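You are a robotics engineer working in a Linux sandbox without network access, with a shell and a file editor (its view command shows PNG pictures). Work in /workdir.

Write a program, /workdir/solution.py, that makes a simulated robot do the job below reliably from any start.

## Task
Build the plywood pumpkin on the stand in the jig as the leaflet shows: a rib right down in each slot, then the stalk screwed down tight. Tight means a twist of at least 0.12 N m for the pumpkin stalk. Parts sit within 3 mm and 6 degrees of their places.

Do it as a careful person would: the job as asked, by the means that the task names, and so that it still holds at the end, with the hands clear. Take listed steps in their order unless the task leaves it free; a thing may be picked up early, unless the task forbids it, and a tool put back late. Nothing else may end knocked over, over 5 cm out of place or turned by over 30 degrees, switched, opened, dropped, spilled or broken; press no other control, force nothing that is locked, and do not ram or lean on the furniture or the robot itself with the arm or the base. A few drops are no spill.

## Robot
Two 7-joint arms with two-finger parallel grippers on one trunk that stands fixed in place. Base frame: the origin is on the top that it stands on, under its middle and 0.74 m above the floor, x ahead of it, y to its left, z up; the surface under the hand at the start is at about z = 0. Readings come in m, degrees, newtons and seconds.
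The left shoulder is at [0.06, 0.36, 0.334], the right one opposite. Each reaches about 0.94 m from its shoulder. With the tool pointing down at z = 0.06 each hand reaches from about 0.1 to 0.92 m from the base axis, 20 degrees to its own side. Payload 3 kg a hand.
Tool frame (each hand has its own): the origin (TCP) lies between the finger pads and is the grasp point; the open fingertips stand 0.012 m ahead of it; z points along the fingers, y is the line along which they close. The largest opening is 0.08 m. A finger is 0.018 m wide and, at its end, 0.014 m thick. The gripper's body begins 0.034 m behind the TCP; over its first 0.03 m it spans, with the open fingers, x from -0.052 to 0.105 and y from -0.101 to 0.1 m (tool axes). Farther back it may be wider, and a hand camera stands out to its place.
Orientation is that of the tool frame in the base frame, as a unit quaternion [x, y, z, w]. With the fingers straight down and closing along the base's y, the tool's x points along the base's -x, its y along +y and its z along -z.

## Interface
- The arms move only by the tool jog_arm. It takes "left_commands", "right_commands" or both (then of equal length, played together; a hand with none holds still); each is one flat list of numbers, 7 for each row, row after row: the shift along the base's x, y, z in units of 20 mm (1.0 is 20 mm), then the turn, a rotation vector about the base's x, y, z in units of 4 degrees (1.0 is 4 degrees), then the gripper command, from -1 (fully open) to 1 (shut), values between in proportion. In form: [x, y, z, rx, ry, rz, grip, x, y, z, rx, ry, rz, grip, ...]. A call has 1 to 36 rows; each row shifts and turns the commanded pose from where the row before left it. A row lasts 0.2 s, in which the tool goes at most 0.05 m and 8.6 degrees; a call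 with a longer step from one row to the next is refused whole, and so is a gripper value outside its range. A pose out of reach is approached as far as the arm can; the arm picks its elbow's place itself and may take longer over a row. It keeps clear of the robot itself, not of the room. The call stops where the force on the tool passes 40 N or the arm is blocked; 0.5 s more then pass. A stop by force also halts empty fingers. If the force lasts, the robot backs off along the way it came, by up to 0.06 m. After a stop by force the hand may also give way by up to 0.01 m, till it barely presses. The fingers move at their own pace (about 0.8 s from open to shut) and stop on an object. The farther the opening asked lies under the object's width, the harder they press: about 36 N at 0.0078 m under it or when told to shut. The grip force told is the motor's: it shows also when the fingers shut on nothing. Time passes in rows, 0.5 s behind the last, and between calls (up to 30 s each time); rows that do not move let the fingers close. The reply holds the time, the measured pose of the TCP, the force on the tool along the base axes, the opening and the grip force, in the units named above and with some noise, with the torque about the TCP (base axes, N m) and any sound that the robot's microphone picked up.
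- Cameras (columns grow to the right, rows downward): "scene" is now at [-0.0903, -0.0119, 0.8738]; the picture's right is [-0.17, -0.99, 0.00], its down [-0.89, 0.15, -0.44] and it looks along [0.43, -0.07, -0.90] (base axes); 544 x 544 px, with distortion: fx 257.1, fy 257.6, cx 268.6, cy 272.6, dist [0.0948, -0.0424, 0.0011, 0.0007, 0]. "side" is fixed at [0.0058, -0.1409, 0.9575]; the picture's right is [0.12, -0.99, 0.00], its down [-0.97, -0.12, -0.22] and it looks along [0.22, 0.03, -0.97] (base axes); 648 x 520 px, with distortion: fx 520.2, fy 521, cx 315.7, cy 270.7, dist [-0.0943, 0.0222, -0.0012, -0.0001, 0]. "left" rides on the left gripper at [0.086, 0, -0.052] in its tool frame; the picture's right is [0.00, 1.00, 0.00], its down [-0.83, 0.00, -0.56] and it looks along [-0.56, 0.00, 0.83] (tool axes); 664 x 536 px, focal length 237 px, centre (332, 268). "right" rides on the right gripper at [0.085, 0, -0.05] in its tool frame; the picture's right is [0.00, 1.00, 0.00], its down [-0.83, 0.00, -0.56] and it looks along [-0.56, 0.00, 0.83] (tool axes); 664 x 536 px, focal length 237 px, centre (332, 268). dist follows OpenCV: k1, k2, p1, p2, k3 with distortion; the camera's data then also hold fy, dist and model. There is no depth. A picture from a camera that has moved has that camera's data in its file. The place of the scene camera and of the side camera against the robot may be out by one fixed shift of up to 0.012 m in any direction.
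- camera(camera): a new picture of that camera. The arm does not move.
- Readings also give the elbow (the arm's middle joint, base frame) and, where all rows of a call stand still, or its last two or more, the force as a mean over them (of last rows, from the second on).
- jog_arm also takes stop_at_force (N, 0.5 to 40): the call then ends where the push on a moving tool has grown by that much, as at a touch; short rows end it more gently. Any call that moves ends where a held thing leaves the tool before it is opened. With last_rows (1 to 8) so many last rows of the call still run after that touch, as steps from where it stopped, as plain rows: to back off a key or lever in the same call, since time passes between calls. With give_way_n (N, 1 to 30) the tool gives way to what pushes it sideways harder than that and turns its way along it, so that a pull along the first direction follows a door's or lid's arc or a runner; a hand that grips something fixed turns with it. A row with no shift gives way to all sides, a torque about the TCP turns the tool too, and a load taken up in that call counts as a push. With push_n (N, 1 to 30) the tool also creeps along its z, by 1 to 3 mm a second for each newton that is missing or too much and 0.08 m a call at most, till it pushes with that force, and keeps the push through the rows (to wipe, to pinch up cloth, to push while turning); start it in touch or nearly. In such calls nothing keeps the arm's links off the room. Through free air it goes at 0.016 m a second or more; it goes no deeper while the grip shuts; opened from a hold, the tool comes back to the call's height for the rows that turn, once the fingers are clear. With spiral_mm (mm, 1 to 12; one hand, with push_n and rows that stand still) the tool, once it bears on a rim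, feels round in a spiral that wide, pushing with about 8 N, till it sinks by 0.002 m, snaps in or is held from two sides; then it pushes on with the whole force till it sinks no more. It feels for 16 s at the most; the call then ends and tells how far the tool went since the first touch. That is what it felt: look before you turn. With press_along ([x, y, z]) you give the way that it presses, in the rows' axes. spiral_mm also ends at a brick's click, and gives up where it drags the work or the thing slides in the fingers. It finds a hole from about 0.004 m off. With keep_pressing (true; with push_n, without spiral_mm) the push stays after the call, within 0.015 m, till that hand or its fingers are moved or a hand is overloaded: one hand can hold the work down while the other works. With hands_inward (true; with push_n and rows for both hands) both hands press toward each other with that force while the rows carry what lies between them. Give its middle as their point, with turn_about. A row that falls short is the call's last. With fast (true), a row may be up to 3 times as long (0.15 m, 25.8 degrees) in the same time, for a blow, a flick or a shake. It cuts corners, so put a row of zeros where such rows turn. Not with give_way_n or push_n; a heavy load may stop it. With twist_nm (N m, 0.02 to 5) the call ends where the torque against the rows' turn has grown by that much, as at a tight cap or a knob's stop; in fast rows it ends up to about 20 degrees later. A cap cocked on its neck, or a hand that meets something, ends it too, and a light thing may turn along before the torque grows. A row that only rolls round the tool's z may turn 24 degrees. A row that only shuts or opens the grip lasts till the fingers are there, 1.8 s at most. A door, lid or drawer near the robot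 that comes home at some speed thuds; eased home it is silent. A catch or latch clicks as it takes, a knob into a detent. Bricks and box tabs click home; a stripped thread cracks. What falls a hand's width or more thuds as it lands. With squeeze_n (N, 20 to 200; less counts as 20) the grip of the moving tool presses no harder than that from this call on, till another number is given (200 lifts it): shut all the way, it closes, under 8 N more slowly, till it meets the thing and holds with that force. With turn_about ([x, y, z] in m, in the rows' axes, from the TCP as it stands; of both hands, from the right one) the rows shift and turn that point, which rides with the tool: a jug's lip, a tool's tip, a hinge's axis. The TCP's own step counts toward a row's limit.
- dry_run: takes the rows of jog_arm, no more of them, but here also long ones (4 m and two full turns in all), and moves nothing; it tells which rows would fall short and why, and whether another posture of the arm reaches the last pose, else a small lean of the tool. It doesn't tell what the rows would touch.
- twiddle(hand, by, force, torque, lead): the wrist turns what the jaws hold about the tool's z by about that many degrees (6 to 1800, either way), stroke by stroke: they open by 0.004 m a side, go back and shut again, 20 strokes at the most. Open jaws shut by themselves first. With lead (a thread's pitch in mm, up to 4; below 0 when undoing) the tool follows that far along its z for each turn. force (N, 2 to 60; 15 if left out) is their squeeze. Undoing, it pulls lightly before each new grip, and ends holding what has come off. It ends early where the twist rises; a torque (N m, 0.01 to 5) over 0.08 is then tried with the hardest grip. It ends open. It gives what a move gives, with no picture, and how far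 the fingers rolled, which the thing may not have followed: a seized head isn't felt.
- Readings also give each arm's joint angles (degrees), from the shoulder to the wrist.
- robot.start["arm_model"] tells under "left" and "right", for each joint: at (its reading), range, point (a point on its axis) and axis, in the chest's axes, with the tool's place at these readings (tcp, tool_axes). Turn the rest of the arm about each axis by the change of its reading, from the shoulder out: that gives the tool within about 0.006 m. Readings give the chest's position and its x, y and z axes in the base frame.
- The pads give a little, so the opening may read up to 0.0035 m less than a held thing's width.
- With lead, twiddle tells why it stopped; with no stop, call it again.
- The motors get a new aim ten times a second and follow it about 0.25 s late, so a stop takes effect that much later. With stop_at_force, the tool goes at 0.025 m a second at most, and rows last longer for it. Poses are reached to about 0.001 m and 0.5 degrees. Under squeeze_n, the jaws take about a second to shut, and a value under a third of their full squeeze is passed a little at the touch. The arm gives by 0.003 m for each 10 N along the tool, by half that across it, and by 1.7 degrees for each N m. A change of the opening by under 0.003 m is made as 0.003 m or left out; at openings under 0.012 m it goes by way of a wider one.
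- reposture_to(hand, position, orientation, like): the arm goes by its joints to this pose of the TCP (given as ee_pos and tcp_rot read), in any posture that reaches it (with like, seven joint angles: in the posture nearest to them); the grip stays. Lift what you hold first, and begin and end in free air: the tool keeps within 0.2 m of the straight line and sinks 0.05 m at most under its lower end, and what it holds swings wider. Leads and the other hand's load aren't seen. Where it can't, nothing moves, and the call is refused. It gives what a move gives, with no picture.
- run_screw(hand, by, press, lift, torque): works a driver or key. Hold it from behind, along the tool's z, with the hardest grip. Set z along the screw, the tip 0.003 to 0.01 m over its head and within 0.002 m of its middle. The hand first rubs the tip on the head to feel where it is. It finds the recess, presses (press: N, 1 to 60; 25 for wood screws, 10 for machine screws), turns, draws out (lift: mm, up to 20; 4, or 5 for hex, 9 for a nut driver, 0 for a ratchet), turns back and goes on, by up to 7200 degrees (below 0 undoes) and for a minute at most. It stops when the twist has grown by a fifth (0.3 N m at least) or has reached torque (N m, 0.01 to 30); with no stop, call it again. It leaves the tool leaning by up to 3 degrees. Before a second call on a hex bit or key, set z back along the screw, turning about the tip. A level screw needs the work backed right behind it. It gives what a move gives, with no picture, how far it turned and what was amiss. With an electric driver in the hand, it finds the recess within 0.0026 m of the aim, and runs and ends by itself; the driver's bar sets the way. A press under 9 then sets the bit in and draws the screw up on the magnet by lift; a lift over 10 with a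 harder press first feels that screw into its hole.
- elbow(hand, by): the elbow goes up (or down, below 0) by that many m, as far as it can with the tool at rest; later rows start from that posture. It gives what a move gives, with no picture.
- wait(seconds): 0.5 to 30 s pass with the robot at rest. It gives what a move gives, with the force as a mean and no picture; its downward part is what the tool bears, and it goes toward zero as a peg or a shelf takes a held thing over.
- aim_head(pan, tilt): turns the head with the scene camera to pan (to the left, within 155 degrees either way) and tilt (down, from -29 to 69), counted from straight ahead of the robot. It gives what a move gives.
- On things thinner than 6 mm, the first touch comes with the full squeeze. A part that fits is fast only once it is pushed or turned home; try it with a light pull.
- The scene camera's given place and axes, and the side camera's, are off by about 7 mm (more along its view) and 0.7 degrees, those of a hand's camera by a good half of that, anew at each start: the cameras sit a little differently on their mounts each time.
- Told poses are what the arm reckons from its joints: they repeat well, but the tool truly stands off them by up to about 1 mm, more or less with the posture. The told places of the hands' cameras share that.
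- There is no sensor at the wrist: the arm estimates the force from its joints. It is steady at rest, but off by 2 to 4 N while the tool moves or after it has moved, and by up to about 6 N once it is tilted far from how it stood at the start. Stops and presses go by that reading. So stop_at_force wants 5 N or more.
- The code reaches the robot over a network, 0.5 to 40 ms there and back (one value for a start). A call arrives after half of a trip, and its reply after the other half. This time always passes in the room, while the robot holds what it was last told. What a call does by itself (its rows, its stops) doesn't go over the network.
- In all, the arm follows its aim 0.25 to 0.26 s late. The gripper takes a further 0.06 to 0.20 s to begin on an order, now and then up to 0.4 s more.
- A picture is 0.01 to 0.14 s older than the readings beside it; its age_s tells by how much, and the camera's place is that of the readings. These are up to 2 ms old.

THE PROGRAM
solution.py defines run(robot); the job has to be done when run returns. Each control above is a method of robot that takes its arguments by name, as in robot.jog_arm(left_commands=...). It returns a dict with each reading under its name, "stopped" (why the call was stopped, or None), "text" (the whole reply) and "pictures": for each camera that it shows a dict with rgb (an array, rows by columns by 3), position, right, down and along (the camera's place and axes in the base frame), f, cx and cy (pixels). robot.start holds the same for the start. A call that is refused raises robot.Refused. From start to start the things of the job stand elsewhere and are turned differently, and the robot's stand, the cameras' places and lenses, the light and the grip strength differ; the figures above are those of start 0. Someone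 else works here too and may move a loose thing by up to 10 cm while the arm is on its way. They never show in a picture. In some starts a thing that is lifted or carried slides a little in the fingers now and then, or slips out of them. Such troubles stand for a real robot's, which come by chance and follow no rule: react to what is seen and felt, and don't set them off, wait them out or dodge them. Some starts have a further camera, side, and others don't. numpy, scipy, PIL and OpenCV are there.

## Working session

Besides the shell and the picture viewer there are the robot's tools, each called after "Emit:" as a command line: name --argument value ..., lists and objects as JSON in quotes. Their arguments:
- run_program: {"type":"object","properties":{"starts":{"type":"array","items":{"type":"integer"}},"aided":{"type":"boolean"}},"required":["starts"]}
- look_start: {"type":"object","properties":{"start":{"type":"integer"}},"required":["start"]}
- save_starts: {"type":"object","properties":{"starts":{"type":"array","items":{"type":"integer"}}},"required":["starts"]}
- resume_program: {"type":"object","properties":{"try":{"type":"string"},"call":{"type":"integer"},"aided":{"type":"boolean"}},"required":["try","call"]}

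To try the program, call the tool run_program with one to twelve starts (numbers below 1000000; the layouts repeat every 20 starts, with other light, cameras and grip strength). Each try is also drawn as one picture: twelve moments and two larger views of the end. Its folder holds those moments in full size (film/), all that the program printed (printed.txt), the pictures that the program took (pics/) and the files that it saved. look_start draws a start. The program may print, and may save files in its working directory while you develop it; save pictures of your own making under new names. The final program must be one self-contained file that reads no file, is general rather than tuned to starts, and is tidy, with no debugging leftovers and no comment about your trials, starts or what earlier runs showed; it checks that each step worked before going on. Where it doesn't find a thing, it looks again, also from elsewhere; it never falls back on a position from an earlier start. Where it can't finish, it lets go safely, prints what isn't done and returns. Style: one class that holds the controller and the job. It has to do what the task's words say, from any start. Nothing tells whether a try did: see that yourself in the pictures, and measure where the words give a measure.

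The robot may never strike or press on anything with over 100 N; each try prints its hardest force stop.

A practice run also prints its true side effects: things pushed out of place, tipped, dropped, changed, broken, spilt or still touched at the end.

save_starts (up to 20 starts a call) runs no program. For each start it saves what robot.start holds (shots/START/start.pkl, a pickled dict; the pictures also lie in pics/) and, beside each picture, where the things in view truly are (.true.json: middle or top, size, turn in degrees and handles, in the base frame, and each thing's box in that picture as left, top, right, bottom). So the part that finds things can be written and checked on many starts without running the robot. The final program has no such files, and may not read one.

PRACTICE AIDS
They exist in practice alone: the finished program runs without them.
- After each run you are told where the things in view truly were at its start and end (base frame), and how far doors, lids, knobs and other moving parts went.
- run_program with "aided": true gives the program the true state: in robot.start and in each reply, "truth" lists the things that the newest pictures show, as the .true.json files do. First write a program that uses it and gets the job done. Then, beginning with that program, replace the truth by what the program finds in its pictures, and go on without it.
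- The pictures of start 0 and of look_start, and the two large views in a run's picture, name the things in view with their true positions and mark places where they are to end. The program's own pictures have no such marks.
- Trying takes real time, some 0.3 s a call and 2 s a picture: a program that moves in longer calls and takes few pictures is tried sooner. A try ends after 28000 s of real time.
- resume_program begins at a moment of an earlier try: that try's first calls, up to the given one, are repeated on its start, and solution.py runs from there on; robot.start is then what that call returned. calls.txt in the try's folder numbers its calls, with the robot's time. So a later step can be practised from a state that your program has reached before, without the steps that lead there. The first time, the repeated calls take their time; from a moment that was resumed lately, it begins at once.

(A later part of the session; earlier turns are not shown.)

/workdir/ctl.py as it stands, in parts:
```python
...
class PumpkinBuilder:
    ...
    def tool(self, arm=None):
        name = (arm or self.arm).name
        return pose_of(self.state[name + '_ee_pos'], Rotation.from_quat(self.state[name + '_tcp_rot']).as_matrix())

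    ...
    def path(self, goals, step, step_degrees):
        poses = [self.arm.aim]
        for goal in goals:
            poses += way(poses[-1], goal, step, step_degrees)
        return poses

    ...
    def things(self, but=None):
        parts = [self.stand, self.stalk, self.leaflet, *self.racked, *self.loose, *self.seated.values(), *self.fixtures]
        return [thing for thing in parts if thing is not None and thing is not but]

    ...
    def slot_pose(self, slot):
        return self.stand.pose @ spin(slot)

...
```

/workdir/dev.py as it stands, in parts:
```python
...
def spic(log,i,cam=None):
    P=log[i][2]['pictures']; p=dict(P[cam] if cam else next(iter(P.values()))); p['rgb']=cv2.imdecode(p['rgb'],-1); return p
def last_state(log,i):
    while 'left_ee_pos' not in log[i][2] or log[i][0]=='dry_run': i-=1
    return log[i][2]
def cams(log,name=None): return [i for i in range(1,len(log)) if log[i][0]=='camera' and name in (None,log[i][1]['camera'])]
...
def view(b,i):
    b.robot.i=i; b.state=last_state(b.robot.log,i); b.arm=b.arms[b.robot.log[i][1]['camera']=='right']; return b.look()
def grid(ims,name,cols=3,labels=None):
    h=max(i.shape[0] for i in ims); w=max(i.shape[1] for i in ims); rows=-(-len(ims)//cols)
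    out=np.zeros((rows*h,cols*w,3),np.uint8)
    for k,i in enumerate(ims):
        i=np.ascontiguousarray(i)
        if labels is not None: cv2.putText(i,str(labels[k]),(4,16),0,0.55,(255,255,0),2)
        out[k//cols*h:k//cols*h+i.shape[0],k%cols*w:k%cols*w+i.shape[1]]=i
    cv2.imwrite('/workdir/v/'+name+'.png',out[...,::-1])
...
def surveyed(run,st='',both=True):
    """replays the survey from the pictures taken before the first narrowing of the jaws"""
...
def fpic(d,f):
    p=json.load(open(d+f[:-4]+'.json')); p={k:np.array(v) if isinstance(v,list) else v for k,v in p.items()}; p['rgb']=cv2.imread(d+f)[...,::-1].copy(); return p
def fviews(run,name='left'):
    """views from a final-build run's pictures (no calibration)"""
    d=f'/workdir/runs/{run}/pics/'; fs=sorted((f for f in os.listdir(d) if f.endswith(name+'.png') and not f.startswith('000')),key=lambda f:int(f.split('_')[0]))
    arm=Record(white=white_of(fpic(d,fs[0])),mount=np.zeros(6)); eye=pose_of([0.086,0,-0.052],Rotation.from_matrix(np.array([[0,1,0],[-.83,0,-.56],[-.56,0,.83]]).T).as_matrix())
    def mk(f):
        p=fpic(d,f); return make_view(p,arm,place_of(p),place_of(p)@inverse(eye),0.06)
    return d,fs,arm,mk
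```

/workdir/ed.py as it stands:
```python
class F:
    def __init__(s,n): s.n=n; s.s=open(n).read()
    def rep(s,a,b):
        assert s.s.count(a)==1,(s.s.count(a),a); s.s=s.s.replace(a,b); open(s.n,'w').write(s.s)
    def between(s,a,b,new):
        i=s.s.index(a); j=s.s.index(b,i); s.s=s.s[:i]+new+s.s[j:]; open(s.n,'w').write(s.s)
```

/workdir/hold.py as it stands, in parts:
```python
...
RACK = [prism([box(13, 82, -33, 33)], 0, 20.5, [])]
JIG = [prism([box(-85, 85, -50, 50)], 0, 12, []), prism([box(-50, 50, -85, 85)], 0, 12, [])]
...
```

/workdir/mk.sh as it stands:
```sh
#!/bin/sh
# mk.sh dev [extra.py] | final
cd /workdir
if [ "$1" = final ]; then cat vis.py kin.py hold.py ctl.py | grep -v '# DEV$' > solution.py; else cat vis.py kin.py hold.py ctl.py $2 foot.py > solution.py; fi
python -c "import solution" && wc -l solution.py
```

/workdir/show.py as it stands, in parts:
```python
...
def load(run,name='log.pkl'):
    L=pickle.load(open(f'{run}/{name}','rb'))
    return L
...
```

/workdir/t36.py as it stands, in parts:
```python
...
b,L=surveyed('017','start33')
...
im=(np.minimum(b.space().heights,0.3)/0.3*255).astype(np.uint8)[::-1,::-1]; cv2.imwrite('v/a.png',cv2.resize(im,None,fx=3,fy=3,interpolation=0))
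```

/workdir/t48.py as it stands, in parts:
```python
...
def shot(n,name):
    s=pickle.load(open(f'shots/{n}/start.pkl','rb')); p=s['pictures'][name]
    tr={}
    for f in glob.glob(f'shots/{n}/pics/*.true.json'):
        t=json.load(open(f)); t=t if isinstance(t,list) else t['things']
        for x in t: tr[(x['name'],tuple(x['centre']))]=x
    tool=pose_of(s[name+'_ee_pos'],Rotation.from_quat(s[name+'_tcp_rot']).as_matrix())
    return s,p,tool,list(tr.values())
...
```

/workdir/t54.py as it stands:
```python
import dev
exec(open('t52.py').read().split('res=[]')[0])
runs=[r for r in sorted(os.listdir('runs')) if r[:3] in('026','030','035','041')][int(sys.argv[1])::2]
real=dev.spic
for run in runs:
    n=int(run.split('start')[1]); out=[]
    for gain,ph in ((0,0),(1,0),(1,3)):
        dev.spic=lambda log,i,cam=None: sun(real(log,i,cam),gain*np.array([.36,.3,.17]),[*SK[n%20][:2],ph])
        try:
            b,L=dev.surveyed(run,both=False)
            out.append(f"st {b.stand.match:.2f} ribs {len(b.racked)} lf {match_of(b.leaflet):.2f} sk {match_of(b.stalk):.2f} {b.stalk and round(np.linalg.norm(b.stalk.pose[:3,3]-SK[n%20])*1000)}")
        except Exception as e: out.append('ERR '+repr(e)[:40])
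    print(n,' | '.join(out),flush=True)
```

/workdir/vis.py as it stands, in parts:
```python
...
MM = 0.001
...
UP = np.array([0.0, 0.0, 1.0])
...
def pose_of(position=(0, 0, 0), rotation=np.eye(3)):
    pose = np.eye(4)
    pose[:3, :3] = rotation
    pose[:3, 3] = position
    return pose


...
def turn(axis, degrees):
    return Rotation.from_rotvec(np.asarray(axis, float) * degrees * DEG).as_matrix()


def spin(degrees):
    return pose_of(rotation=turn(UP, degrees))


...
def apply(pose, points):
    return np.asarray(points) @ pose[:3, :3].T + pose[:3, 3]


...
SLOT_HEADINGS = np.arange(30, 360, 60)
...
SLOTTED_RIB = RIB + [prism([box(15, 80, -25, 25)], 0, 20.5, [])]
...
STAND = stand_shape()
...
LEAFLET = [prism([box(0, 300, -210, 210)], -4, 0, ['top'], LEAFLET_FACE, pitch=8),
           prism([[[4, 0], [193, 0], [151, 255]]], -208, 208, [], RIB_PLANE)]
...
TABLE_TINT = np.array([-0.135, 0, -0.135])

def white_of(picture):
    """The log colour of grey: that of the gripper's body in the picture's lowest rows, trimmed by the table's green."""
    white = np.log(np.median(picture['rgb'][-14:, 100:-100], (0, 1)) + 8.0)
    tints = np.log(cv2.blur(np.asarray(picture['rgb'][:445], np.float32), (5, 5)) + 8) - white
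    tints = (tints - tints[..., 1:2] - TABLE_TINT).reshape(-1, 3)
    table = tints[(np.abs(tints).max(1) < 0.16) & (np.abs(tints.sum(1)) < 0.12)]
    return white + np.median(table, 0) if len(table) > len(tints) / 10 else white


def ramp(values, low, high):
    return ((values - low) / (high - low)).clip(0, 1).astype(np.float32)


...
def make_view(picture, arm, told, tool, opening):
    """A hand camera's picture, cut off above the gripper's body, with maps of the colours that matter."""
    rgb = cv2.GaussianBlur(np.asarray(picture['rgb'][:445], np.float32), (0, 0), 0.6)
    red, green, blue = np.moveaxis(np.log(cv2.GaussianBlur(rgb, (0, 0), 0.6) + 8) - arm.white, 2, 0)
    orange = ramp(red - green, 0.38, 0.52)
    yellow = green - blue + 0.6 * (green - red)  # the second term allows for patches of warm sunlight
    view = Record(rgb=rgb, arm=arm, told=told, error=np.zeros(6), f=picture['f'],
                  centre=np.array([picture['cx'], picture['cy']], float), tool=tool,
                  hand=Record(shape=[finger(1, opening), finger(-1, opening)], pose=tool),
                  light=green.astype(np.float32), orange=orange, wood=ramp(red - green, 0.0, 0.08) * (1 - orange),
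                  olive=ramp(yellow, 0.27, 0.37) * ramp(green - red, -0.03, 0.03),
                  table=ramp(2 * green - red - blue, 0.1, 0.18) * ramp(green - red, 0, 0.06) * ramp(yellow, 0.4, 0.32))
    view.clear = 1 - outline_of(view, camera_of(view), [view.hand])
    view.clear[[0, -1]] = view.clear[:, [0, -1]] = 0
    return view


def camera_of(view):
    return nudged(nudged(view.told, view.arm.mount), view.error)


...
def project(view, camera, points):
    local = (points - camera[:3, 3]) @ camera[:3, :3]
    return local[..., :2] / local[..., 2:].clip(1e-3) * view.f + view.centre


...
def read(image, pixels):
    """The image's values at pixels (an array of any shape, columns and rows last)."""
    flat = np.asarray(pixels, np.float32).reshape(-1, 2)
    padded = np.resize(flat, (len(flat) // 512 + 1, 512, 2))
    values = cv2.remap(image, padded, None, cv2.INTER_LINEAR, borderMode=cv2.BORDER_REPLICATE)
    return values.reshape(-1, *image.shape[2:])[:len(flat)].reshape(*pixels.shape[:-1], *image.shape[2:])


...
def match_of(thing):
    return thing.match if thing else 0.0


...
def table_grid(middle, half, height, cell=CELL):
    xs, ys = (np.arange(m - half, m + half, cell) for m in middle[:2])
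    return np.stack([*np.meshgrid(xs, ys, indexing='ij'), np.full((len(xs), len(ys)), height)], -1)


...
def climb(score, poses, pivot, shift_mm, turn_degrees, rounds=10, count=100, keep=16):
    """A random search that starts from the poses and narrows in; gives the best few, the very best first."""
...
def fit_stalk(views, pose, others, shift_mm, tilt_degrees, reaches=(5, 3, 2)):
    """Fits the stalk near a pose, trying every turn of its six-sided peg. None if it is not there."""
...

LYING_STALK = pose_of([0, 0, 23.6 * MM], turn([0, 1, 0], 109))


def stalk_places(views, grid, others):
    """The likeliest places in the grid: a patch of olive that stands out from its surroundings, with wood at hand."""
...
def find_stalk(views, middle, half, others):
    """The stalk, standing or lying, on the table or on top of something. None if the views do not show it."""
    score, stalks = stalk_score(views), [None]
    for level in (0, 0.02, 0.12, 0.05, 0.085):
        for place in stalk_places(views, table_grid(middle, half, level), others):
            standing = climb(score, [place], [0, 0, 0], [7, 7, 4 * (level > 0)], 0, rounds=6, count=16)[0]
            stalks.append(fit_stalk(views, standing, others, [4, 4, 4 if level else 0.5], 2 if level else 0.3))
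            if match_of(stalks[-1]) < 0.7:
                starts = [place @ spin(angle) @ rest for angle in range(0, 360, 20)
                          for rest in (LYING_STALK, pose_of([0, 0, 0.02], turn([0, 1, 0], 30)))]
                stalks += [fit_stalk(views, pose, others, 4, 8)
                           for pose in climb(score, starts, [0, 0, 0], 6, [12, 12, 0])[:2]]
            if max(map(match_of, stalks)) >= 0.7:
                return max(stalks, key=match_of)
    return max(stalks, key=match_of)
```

View /workdir/v/a.png

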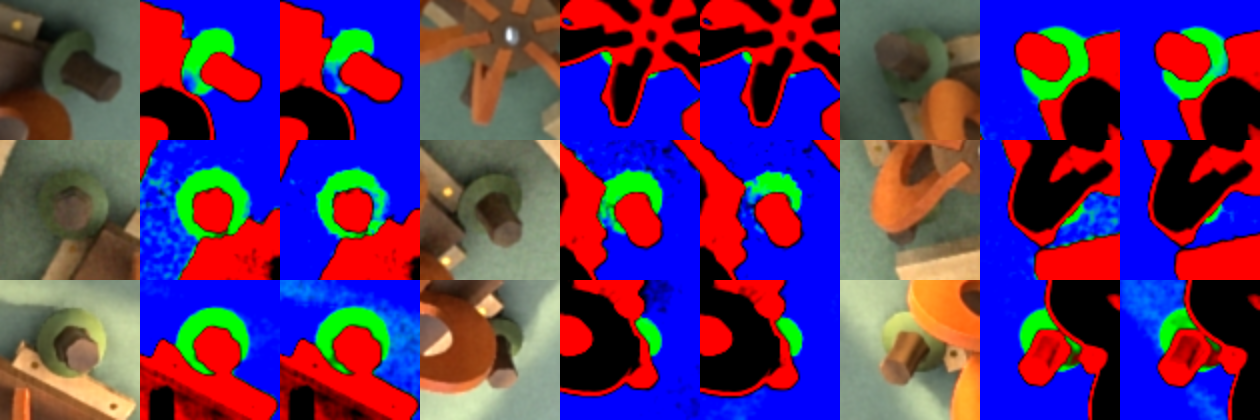

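```bash
cd /workdir; cat > t57.py <<'EOF'
import dev
from dev import *
dev.note=lambda *a:None
runs=[r for r in sorted(os.listdir('runs')) if int(r[:3])>=23 and os.path.exists(f'runs/{r}/trace.txt') and 'LOST stalk' in open(f'runs/{r}/trace.txt').read() and 'survey' in open(f'runs/{r}/trace.txt').read()]
out=[]
for run in runs[int(sys.argv[1])::2]:
    tr=open(f'runs/{run}/trace.txt').read().split('\n'); b,L=dev.surveyed(run)
    b.racked=[]; b.stalk=None; b.seated={int(s):Record(shape=SLOTTED_RIB,pose=b.slot_pose(s)) for s in SLOT_HEADINGS}
    for i in [i for i,l in enumerate(tr) if 'LOST stalk' in l][:3]:
        idx=[int(l.split()[0]) for l in tr[i:] if l.endswith(' cam')][:3]
        if len(idx)<3: continue
        V=[view(b,j) for j in idx]; names={id(STAND):'STAND',id(LEAFLET):'LEAFLET',id(RACK):'RACK',id(JIG):'JIG',id(SLOTTED_RIB):'SLOTTED_RIB'}
        tru=[t for j in range(idx[0]-3,idx[-1]+1) for t in L[j][2].get('truth',[]) if 'stalk' in t['name']]
        out.append(dict(run=run,i=idx[0],truth=tru[-1] if tru else None,things=[(names[id(t.shape)],t.pose) for t in b.things()],
            views=[(spic(L,j),spic(L,cams(L,v.arm.name)[0]),v.arm.mount,v.told,v.tool,last_state(L,j)[v.arm.name+'_gripper_width']) for j,v in zip(idx,V)]))
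pickle.dump(out,open(f'lost{sys.argv[1]}.pkl','wb'))
EOF
cat > t58.py <<'EOF'
from dev import *
res=[]
for c in pickle.load(open(f'lost{sys.argv[1]}.pkl','rb')):
    V=[make_view(p,Record(white=white_of(p0),mount=m),told,tool,w) for p,p0,m,told,tool,w in c['views']]
    t0=time.time(); s=find_stalk(V,np.mean([v.tool[:3,3] for v in V],0),.35,[Record(shape=globals()[n],pose=p) for n,p in c['things']])
    e=c['truth'] and s and round(np.linalg.norm(apply(s.pose,[0,0,.021])-c['truth']['centre'])*1000)
    res.append(f"{c['run'].replace('_start','/')}@{c['i']}:{match_of(s):.2f},{e}mm,{time.time()-t0:.0f}s")
print('  '.join(res))
EOF
cat > par.sh <<'EOF'
#!/bin/sh
export OMP_NUM_THREADS=1 OPENBLAS_NUM_THREADS=1
timeout 570 python $1 0 > o0.txt 2>&1 & timeout 570 python $1 1 > o1.txt 2>&1; wait; cat o0.txt o1.txt | tail -40 | cut -c1-1500
EOF
chmod +x par.sh; ./par.sh t57.py
cat > e16.py <<'EOF'
from ed import F
v=F('vis.py')
v.rep('''    yellow = green - blue + 0.6 * (green - red)  # the second term allows for patches of warm sunlight
''','''    greenish = ramp(2 * green - red - blue, 0.1, 0.18) * ramp(green - red, 0, 0.06)
    sunlit = (green - np.median(np.r_[green[greenish > 0.5], -0.5])).clip(-0.3, 0.6)
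    yellow = green - blue - 0.2 * sunlit  # sunlight makes the table both brighter and yellower
''')
v.rep('''olive=ramp(yellow, 0.27, 0.37) * ramp(green - red, -0.03, 0.03),
                  table=ramp(2 * green - red - blue, 0.1, 0.18) * ramp(green - red, 0, 0.06) * ramp(yellow, 0.4, 0.32))
''','''olive=ramp(yellow, 0.22, 0.32) * ramp(green - red, -0.03, 0.03),
                  table=greenish * ramp(yellow, 0.34, 0.26))
''')
v.rep('''LYING_STALK = pose_of([0, 0, 23.6 * MM], turn([0, 1, 0], 109))
''','''# The stalk with its rim on something low, leaning against something higher, and lying on its side.
TIPPED_STALKS = [pose_of(height * MM * UP, turn(UP, yaw) @ turn([0, 1, 0], tilt))
                 for (height, tilt), yaw in product([(6, 13), (14, 32), (23.6, 109)], range(0, 360, 20))]
''')
v.between('''                starts = [place @ spin(angle) @ rest''','''            if max(map(match_of, stalks)) >= 0.7''','''                starts = [pose @ tipped for pose, tipped in product((place, standing), TIPPED_STALKS)]
                tipped = max((fit_stalk(views, pose, others, 4, 8)
                              for pose in climb(score, starts, [0, 0, 0], 6, [12, 12, 0])[:2]), key=match_of)
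                stalks += [tipped, tipped and fit_stalk(views, tipped.pose, others, 4, 8)]
''')
EOF
python e16.py; ./par.sh t58.py
```

```text
023/63@469:0.86,1mm,1s  025/65@1017:0.84,2mm,2s  026/68@374:0.75,Nonemm,1s  026/68@488:0.59,Nonemm,10s  027/3@537:0.81,0mm,10s  027/67@498:0.84,1mm,9s  031/10@510:0.81,1mm,2s  031/5@501:0.00,Nonemm,16s  031/7@443:0.91,0mm,1s  032/10@541:0.84,1mm,2s  032/10@639:0.00,Nonemm,17s  032/12@525:0.84,1mm,10s  032/12@552:0.83,1mm,10s  032/8@745:0.92,1mm,2s  034/0@464:0.86,1mm,3s  034/15@437:0.82,1mm,23s  034/17@463:0.84,1mm,2s  041/112@275:0.85,1mm,2s  041/112@413:0.88,1mm,1s
025/62@524:0.84,1mm,1s  025/66@758:0.88,1mm,1s  027/19@588:0.88,1mm,10s  027/65@684:0.89,1mm,6s  027/8@576:0.81,1mm,2s  031/2@604:0.82,1mm,2s  031/6@575:0.86,2mm,2s  031/8@858:0.86,1mm,2s  032/11@574:0.85,1mm,1s  032/13@462:0.87,1mm,2s  032/13@553:0.90,1mm,1s  032/9@446:0.80,1mm,2s  034/14@690:0.84,0mm,2s  034/16@498:0.85,1mm,2s  034/18@580:0.76,1mm,2s
```

```bash
cd /workdir; python t52.py
```

```text
old true min 0.35 false max 0.688 outranked 2 [127 113   5  74  34]
new true min 0.264 false max 0.214 outranked 0 [65]
old in sun true min 0.465 false max 0.997 outranked 57 [139 133 129 128 127 126 125 124]
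new in sun true min 0.258 false max 0.469 outranked 13 [139 133 129 128 127 126 125 124]
old beside sun true min 0.351 false max 0.988 outranked 69 [139 133 129 128 127 126 125 124]
new beside sun true min 0.253 false max 0.438 outranked 16 [139 133 129 128 127 126 125 124]
```

```bash
cd /workdir; cp vis.py keep/vis_e16.py; cat > e17.py <<'EOF'
from ed import F
v=F('vis.py')
v.between('def white_of(picture):','def ramp(','''def white_of(picture):
    """The log colour of a grey as light as the table. The gripper's grey body, in the lowest rows, is a first guess."""
    guess = np.log(np.median(picture['rgb'][-14:, 100:-100], (0, 1)) + 8.0)
    greys = np.log(cv2.blur(np.asarray(picture['rgb'][:445], np.float32), (5, 5)) + 8).reshape(-1, 3) - TABLE_TINT
    tints = (greys - guess) - (greys - guess)[:, 1:2]
    table = greys[(np.abs(tints).max(1) < 0.16) & (np.abs(tints.sum(1)) < 0.12)]
    return np.median(table, 0) if len(table) > len(greys) / 20 else guess - 0.4


''')
v.rep('''    greenish = ramp(2 * green - red - blue, 0.1, 0.18) * ramp(green - red, 0, 0.06)
    sunlit = (green - np.median(np.r_[green[greenish > 0.5], -0.5])).clip(-0.3, 0.6)
    yellow = green - blue - 0.2 * sunlit  # sunlight makes the table both brighter and yellower
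''','''    yellow = green - blue - 0.2 * green.clip(-0.3, 0.6)  # a patch of sunlight is both brighter and yellower
''')
v.rep('''                  table=greenish * ramp(yellow, 0.34, 0.26))
''','''                  table=ramp(2 * green - red - blue, 0.1, 0.18) * ramp(green - red, 0, 0.06) * ramp(yellow, 0.34, 0.26))
''')
EOF
python e17.py; ./par.sh t58.py | sed 's/[0-9/]*@[0-9]*://g'; python t52.py | grep new
cat > t59.py <<'EOF'
from dev import *
# exposure: table brightness relative to the first picture, and held-disc olive, over whole runs
R=pickle.load(open('col2.pkl','rb')); lv=[]; held=[]; dg=[]
for r in R:
    d,fs,arm,mk=fviews(r['run']); p=fpic(d,fs[0]); dg.append(arm.white-np.log(np.median(p['rgb'][-14:,100:-100],(0,1))+8.))
    lv+=[np.median(t,0)[1]-arm.white[1] for t in r['table'] if len(t)>50]
    for key in('held','disc'):
        for a in r[key]: a=a-arm.white; held.append([key=='held',a[1]-a[2]-.2*np.clip(a[1],-.3,.6),a[1],r['n']])
held=np.array(held); q=[0,2,10,50,90,100]
print('table level',np.percentile(lv,q).round(2)); print('white-guess',np.percentile(dg,[0,50,100],0).round(2).tolist())
for k in(1,0): h=held[held[:,0]==k]; print('held' if k else 'standing','yellow',np.percentile(h[:,1],q).round(2),'light',np.percentile(h[:,2],q).round(2))
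EOF
python t59.py
```

```text
0.86,1mm,1s  0.84,1mm,2s  0.75,Nonemm,1s  0.58,Nonemm,10s  0.81,0mm,8s  0.84,1mm,8s  0.81,1mm,2s  0.00,Nonemm,11s  0.91,0mm,1s  0.85,1mm,1s  0.00,Nonemm,17s  0.84,1mm,9s  0.84,1mm,9s  0.93,1mm,2s  0.84,1mm,3s  0.82,1mm,21s  0.85,1mm,1s  0.85,1mm,2s  0.88,1mm,1s
0.84,1mm,1s  0.89,1mm,1s  0.88,1mm,9s  0.88,1mm,6s  0.81,1mm,1s  0.82,1mm,1s  0.86,2mm,1s  0.85,1mm,1s  0.86,1mm,1s  0.87,1mm,1s  0.90,1mm,1s  0.81,1mm,1s  0.85,0mm,1s  0.85,1mm,1s  0.76,1mm,1s
new true min 0.27 false max 0.266 outranked 0 [127 103  65]
new in sun true min 0.236 false max 0.47 outranked 12 [139 129 128 127 126 125 124 123]
new beside sun true min 0.242 false max 0.47 outranked 12 [139 129 128 127 126 124 123 122]
table level [-0.15 -0.12 -0.05  0.02  0.12  0.25]
white-guess [[-0.84, -0.84, -0.87], [-0.5, -0.5, -0.52], [-0.16, -0.16, -0.13]]
held yellow [0.37 0.39 0.41 0.44 0.47 0.62] light [-1.34 -0.97 -0.66 -0.31 -0.1   0.13]
standing yellow [0.23 0.32 0.37 0.42 0.45 0.5 ] light [-0.87 -0.64 -0.54 -0.38 -0.22  0.13]
```

```bash
cd /workdir; python - <<'EOF'
from ed import F
v=F('vis.py'); v.rep('ramp(yellow, 0.22, 0.32)','ramp(yellow, 0.24, 0.34)'); v.rep('ramp(yellow, 0.34, 0.26)','ramp(yellow, 0.36, 0.28)'); v.rep('guess - 0.4','guess - 0.5')
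t=F('t54.py'); t.rep('real=dev.spic','real=dev.spic; dev.note=lambda *a:None'); t.rep("('026','030','035','041')]","('035','041')]")
t.between('            out.append(f"st','        except',"""            out.append(f"{len(b.racked)},{match_of(b.leaflet):.1f},{match_of(b.stalk):.2f}")\n"""); t.rep("print(n,' | '.join(out),flush=True)","print(n,'|'.join(out),end='  ',flush=True)")
EOF
./par.sh t58.py | sed 's/[0-9/]*@[0-9]*://g; s/mm,[0-9]*s//g'; python t52.py | grep new
cat > t60.py <<'EOF'
from t48 import *
rows=[]
for r in pickle.load(open('col.pkl','rb')):
    t=r['table']
    if r['n']<100 or len(t)<50: continue
    t=t[t[:,1]>t[:,0]]; p=shot(r['n'],r['name'])[1]; g=p['rgb'].astype(np.float32)
    edge=np.percentile(np.abs(cv2.Laplacian(cv2.GaussianBlur(g[...,1],(0,0),.7),-1))/(g[...,1]+20),99.5)
    noise=np.std((g-cv2.blur(g,(5,5)))[-14:-3,100:-100])/g[-14:,100:-100].mean()
    rows.append([r['n'],np.ptp(np.percentile(t[:,1]-t[:,2],[5,95])),np.median(t[:,1])+r['white'][1],edge,noise,(g>250).any(2).mean(),np.ptp(np.percentile(t[:,1],[5,95]))])
rows=np.array(rows)
for name,k,s in(('sun',1,-1),('dark',2,1),('bright',2,-1),('blur',3,1),('noise',4,-1),('clipped',5,-1),('contrast',6,-1)):
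    o=np.argsort(s*rows[:,k])[:6]; print(name,[(int(rows[i,0]),round(rows[i,k],3)) for i in o],'median',np.median(rows[:,k]).round(3))
EOF
python t60.py
```

```text
0.87,1  0.84,2  0.75,None  0.58,None  0.81,0  0.83,1  0.81,1  0.00,None  0.91,0  0.84,1  0.00,None  0.84,1  0.84,1  0.92,1  0.86,1  0.00,None  0.85,1  0.85,1  0.88,1
0.84,1  0.89,1  0.88,1  0.84,1  0.80,1  0.82,1  0.86,2  0.85,1  0.85,1  0.88,1  0.90,1  0.80,1  0.84,0  0.81,1  0.76,1
new true min 0.257 false max 0.188 outranked 0 [65]
new in sun true min 0.229 false max 0.406 outranked 5 [129 128 127 126 124 123 120 119]
new beside sun true min 0.251 false max 0.414 outranked 1 [129 128 127 126 124 123 119 114]
sun [(1055, 0.131), (1069, 0.13), (1020, 0.108), (1048, 0.1), (1038, 0.1), (127, 0.087)] median 0.037
dark [(1087, 4.05), (1062, 4.106), (1087, 4.117), (1038, 4.162), (1020, 4.167), (1035, 4.169)] median 4.523
bright [(1085, 5.0), (1137, 4.996), (1079, 4.996), (1019, 4.973), (1068, 4.966), (1095, 4.94)] median 4.523
blur [(1054, 0.244), (1049, 0.252), (127, 0.289), (1122, 0.29), (1114, 0.292), (1125, 0.293)] median 0.56
noise [(1053, 0.044), (1004, 0.039), (1110, 0.033), (1004, 0.031), (1138, 0.03), (1080, 0.025)] median 0.009
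clipped [(1085, 0.028), (1069, 0.024), (1083, 0.009), (1121, 0.008), (1098, 0.005), (1090, 0.003)] median 0.0
contrast [(1013, 0.938), (1025, 0.794), (1038, 0.765), (1020, 0.76), (127, 0.726), (1048, 0.725)] median 0.392
```

```bash
cd /workdir; ./par.sh t54.py
```

```text
100 6,0.9,0.91|6,0.9,0.90|6,0.9,0.91  102 6,0.9,0.90|6,0.9,0.89|6,0.9,0.90  104 6,0.9,0.86|6,0.9,0.85|6,0.9,0.86  106 6,0.9,0.91|6,0.9,0.91|6,0.9,0.91  108 6,0.9,0.90|6,0.9,0.90|6,0.9,0.90  110 6,0.9,0.89|6,0.9,0.87|6,0.9,0.89  112 6,0.9,0.89|6,0.9,0.89|6,0.9,0.89  114 6,0.9,0.90|6,0.9,0.90|6,0.9,0.91  116 6,0.9,0.91|6,0.9,0.91|6,0.9,0.91  101 6,1.0,0.91|6,1.0,0.90|6,0.9,0.91  103 6,0.9,0.93|6,0.9,0.91|6,0.9,0.93  105 6,0.9,0.90|6,0.9,0.91|6,0.9,0.90  107 6,0.9,0.88|6,0.9,0.87|6,0.9,0.88  109 6,0.9,0.88|6,0.9,0.86|6,0.9,0.88  111 6,1.0,0.92|6,1.0,0.92|6,1.0,0.92  113 6,0.9,0.91|6,0.9,0.89|6,0.9,0.91  115 6,0.8,0.90|6,0.8,0.90|6,0.8,0.90  119 6,1.0,0.92|6,1.0,0.92|6,1.0,0.92  
```

```bash
cd /workdir; cat > t61.py <<'EOF'
from dev import *
c=next(c for c in pickle.load(open('lost0.pkl','rb')) if c['run']=='034_start15')
V=[make_view(p,Record(white=white_of(p0),mount=m),told,tool,w) for p,p0,m,told,tool,w in c['views']]
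T=[Record(shape=globals()[n],pose=p) for n,p in c['things']]; mid=np.mean([v.tool[:3,3] for v in V],0); C=[]
print(c['truth'],mid)
for lv in (0,.02): print([(p[:3,3]*1000).round().astype(int)[:2].tolist() for p in stalk_places(V,table_grid(mid,.35,lv),T)])
for v in V:
    x,y=project(v,camera_of(v),np.array(c['truth']['centre'])).astype(int); cut=lambda im: cv2.resize(np.ascontiguousarray(im[max(0,y-35):y+35,max(0,x-35):x+35]),(160,160))
    C+=[cut((v.rgb*1.5).clip(0,255).astype(np.uint8)),cut((np.dstack([v.wood,v.olive,v.table])*255).astype(np.uint8))]
grid(C,'a',6)
EOF
python t61.py
```

```text
{'name': 'pumpkin stalk', 'centre': [0.175, -0.147, 0.018], 'size': [0.05, 0.05, 0.042], 'yaw': -115.0, 'tilt': 109, 'foot_top_z': [-0.022, 0.058]} [ 0.33002983 -0.1538457   0.25963317]
[[176, -144], [354, -264], [418, -266]]
[[182, -148], [352, -242]]
```

View /workdir/v/a.png

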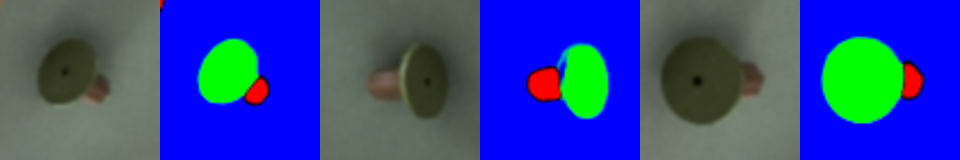

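```bash
cd /workdir; python - <<'EOF'
from ed import F
v=F('vis.py')
v.rep('''TIPPED_STALKS = [pose_of(height * MM * UP, turn(UP, yaw) @ turn([0, 1, 0], tilt))
                 for (height, tilt), yaw in product([(6, 13), (14, 32), (23.6, 109)], range(0, 360, 20))]
''','''TIPPED_STALKS = [spin(yaw) @ pose_of([-back * MM, 0, height * MM], turn([0, 1, 0], tilt)) for (back, height, tilt), yaw
                 in product([(0, 6, 13), (5, 14, 32), (4, 23.6, 109), (16, 23.6, 109)], range(0, 360, 20))]
''')
EOF
./par.sh t58.py | sed 's/[0-9/]*@[0-9]*://g; s/mm,/ /g'; ./mk.sh dev;  awk 'length>120{print FNR": "$0}' vis.py
```

```text
0.87,1 1s  0.84,1 2s  0.75,None 1s  0.58,None 12s  0.81,0 10s  0.83,1 10s  0.81,1 5s  0.00,None 14s  0.91,0 1s  0.85,1 2s  0.00,None 10s  0.84,1 12s  0.84,1 13s  0.93,1 2s  0.86,1 4s  0.81,1 2s  0.84,1 2s  0.85,1 2s  0.88,1 1s
0.84,1 1s  0.89,1 1s  0.88,1 12s  0.57,7 26s  0.81,1 2s  0.82,1 2s  0.87,2 2s  0.86,1 3s  0.85,1 1s  0.87,1 2s  0.90,1 1s  0.80,1 2s  0.85,0 2s  0.82,1 2s  0.75,1 2s
2244 solution.py
```

```bash
cd /workdir; python - <<'EOF'
from ed import F
v=F('vis.py')
v.between('TIPPED_STALKS = [','\n\ndef stalk_places','''TIPPED_STALKS = [pose_of([-back * MM, 0, height * MM], turn([0, 1, 0], tilt))
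                 for back, height, tilt in ((0, 6, 13), (5, 14, 32), (12, 23.6, 109))]
''')
v.between('''            if match_of(stalks[-1]) < 0.7:
                starts''','''            if max(map(match_of, stalks)) >= 0.7''','''            for rest in TIPPED_STALKS if match_of(stalks[-1]) < 0.7 else ():
                starts = [pose @ spin(yaw) @ rest for pose, yaw in product((place, standing), range(0, 360, 20))]
                guess = climb(score, starts, [0, 0, 0], 6, [10, 10, 0], count=50, keep=10)[0]
                tipped = fit_stalk(views, guess, others, 4, 8)
                stalks += [tipped, tipped and fit_stalk(views, tipped.pose, others, 4, 8)]
''')
EOF
./par.sh t58.py | sed 's/[0-9/]*@[0-9]*://g; s/mm,/ /g'; ./mk.sh dev; sed -n '/^# The stalk with its rim/,$p' vis.py
```

```text
0.87,1 1s  0.84,2 3s  0.75,None 1s  0.58,None 17s  0.81,0 15s  0.83,1 13s  0.82,1 2s  0.00,None 18s  0.91,0 1s  0.84,1 3s  0.00,None 13s  0.84,1 14s  0.84,1 14s  0.92,1 2s  0.86,1 5s  0.81,1 2s  0.85,1 2s  0.85,1 2s  0.88,1 1s
0.84,1 1s  0.89,1 1s  0.88,1 17s  0.89,1 2s  0.81,1 3s  0.82,1 3s  0.86,2 2s  0.86,1 5s  0.85,1 1s  0.87,1 2s  0.90,1 1s  0.80,1 2s  0.85,0 2s  0.84,1 2s  0.75,1 2s
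2244 solution.py
# The stalk with its rim on something low, leaning against something higher, and lying on its side.
TIPPED_STALKS = [pose_of([-back * MM, 0, height * MM], turn([0, 1, 0], tilt))
                 for back, height, tilt in ((0, 6, 13), (5, 14, 32), (12, 23.6, 109))]


def stalk_places(views, grid, others):
    """The likeliest places in the grid: a patch of olive that stands out from its surroundings, with wood at hand."""
    printed = [other for other in others if other.shape is LEAFLET]
    olive = np.maximum(*(colour_at(views, [view.olive for view in views], points)
                         * (clearance(points[..., None, :], printed, 0.1) > grid[0, 0, 2] / 2)
                         for points in (grid + 0.003 * UP, grid + 0.024 * UP)))
    pegs = grid + 0.02 * UP
    wood = colour_at(views, [view.wood for view in views], pegs) * (clearance(pegs[..., None, :], others) > 0.006)
    merit = ((cv2.GaussianBlur(olive, (0, 0), 7) - cv2.GaussianBlur(olive, (0, 0), 20))
             * ramp(cv2.GaussianBlur(wood, (0, 0), 7), 0, 0.12))
    return [pose_of(grid[index]) for index in peaks(merit, 4, 25) if merit[index] > 0.025]


def find_stalk(views, middle, half, others):
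    """The stalk, standing or lying, on the table or on top of something. None if the views do not show it."""
    score, stalks = stalk_score(views), [None]
    for level in (0, 0.02, 0.12, 0.05, 0.085):
        for place in stalk_places(views, table_grid(middle, half, level), others):
            standing = climb(score, [place], [0, 0, 0], [7, 7, 4 * (level > 0)], 0, rounds=6, count=16)[0]
            stalks.append(fit_stalk(views, standing, others, [4, 4, 4 if level else 0.5], 2 if level else 0.3))
            for rest in TIPPED_STALKS if match_of(stalks[-1]) < 0.7 else ():
                starts = [pose @ spin(yaw) @ rest for pose, yaw in product((place, standing), range(0, 360, 20))]
                guess = climb(score, starts, [0, 0, 0], 6, [10, 10, 0], count=50, keep=10)[0]
                tipped = fit_stalk(views, guess, others, 4, 8)
                stalks += [tipped, tipped and fit_stalk(views, tipped.pose, others, 4, 8)]
            if max(map(match_of, stalks)) >= 0.7:
                return max(stalks, key=match_of)
    return max(stalks, key=match_of)
```

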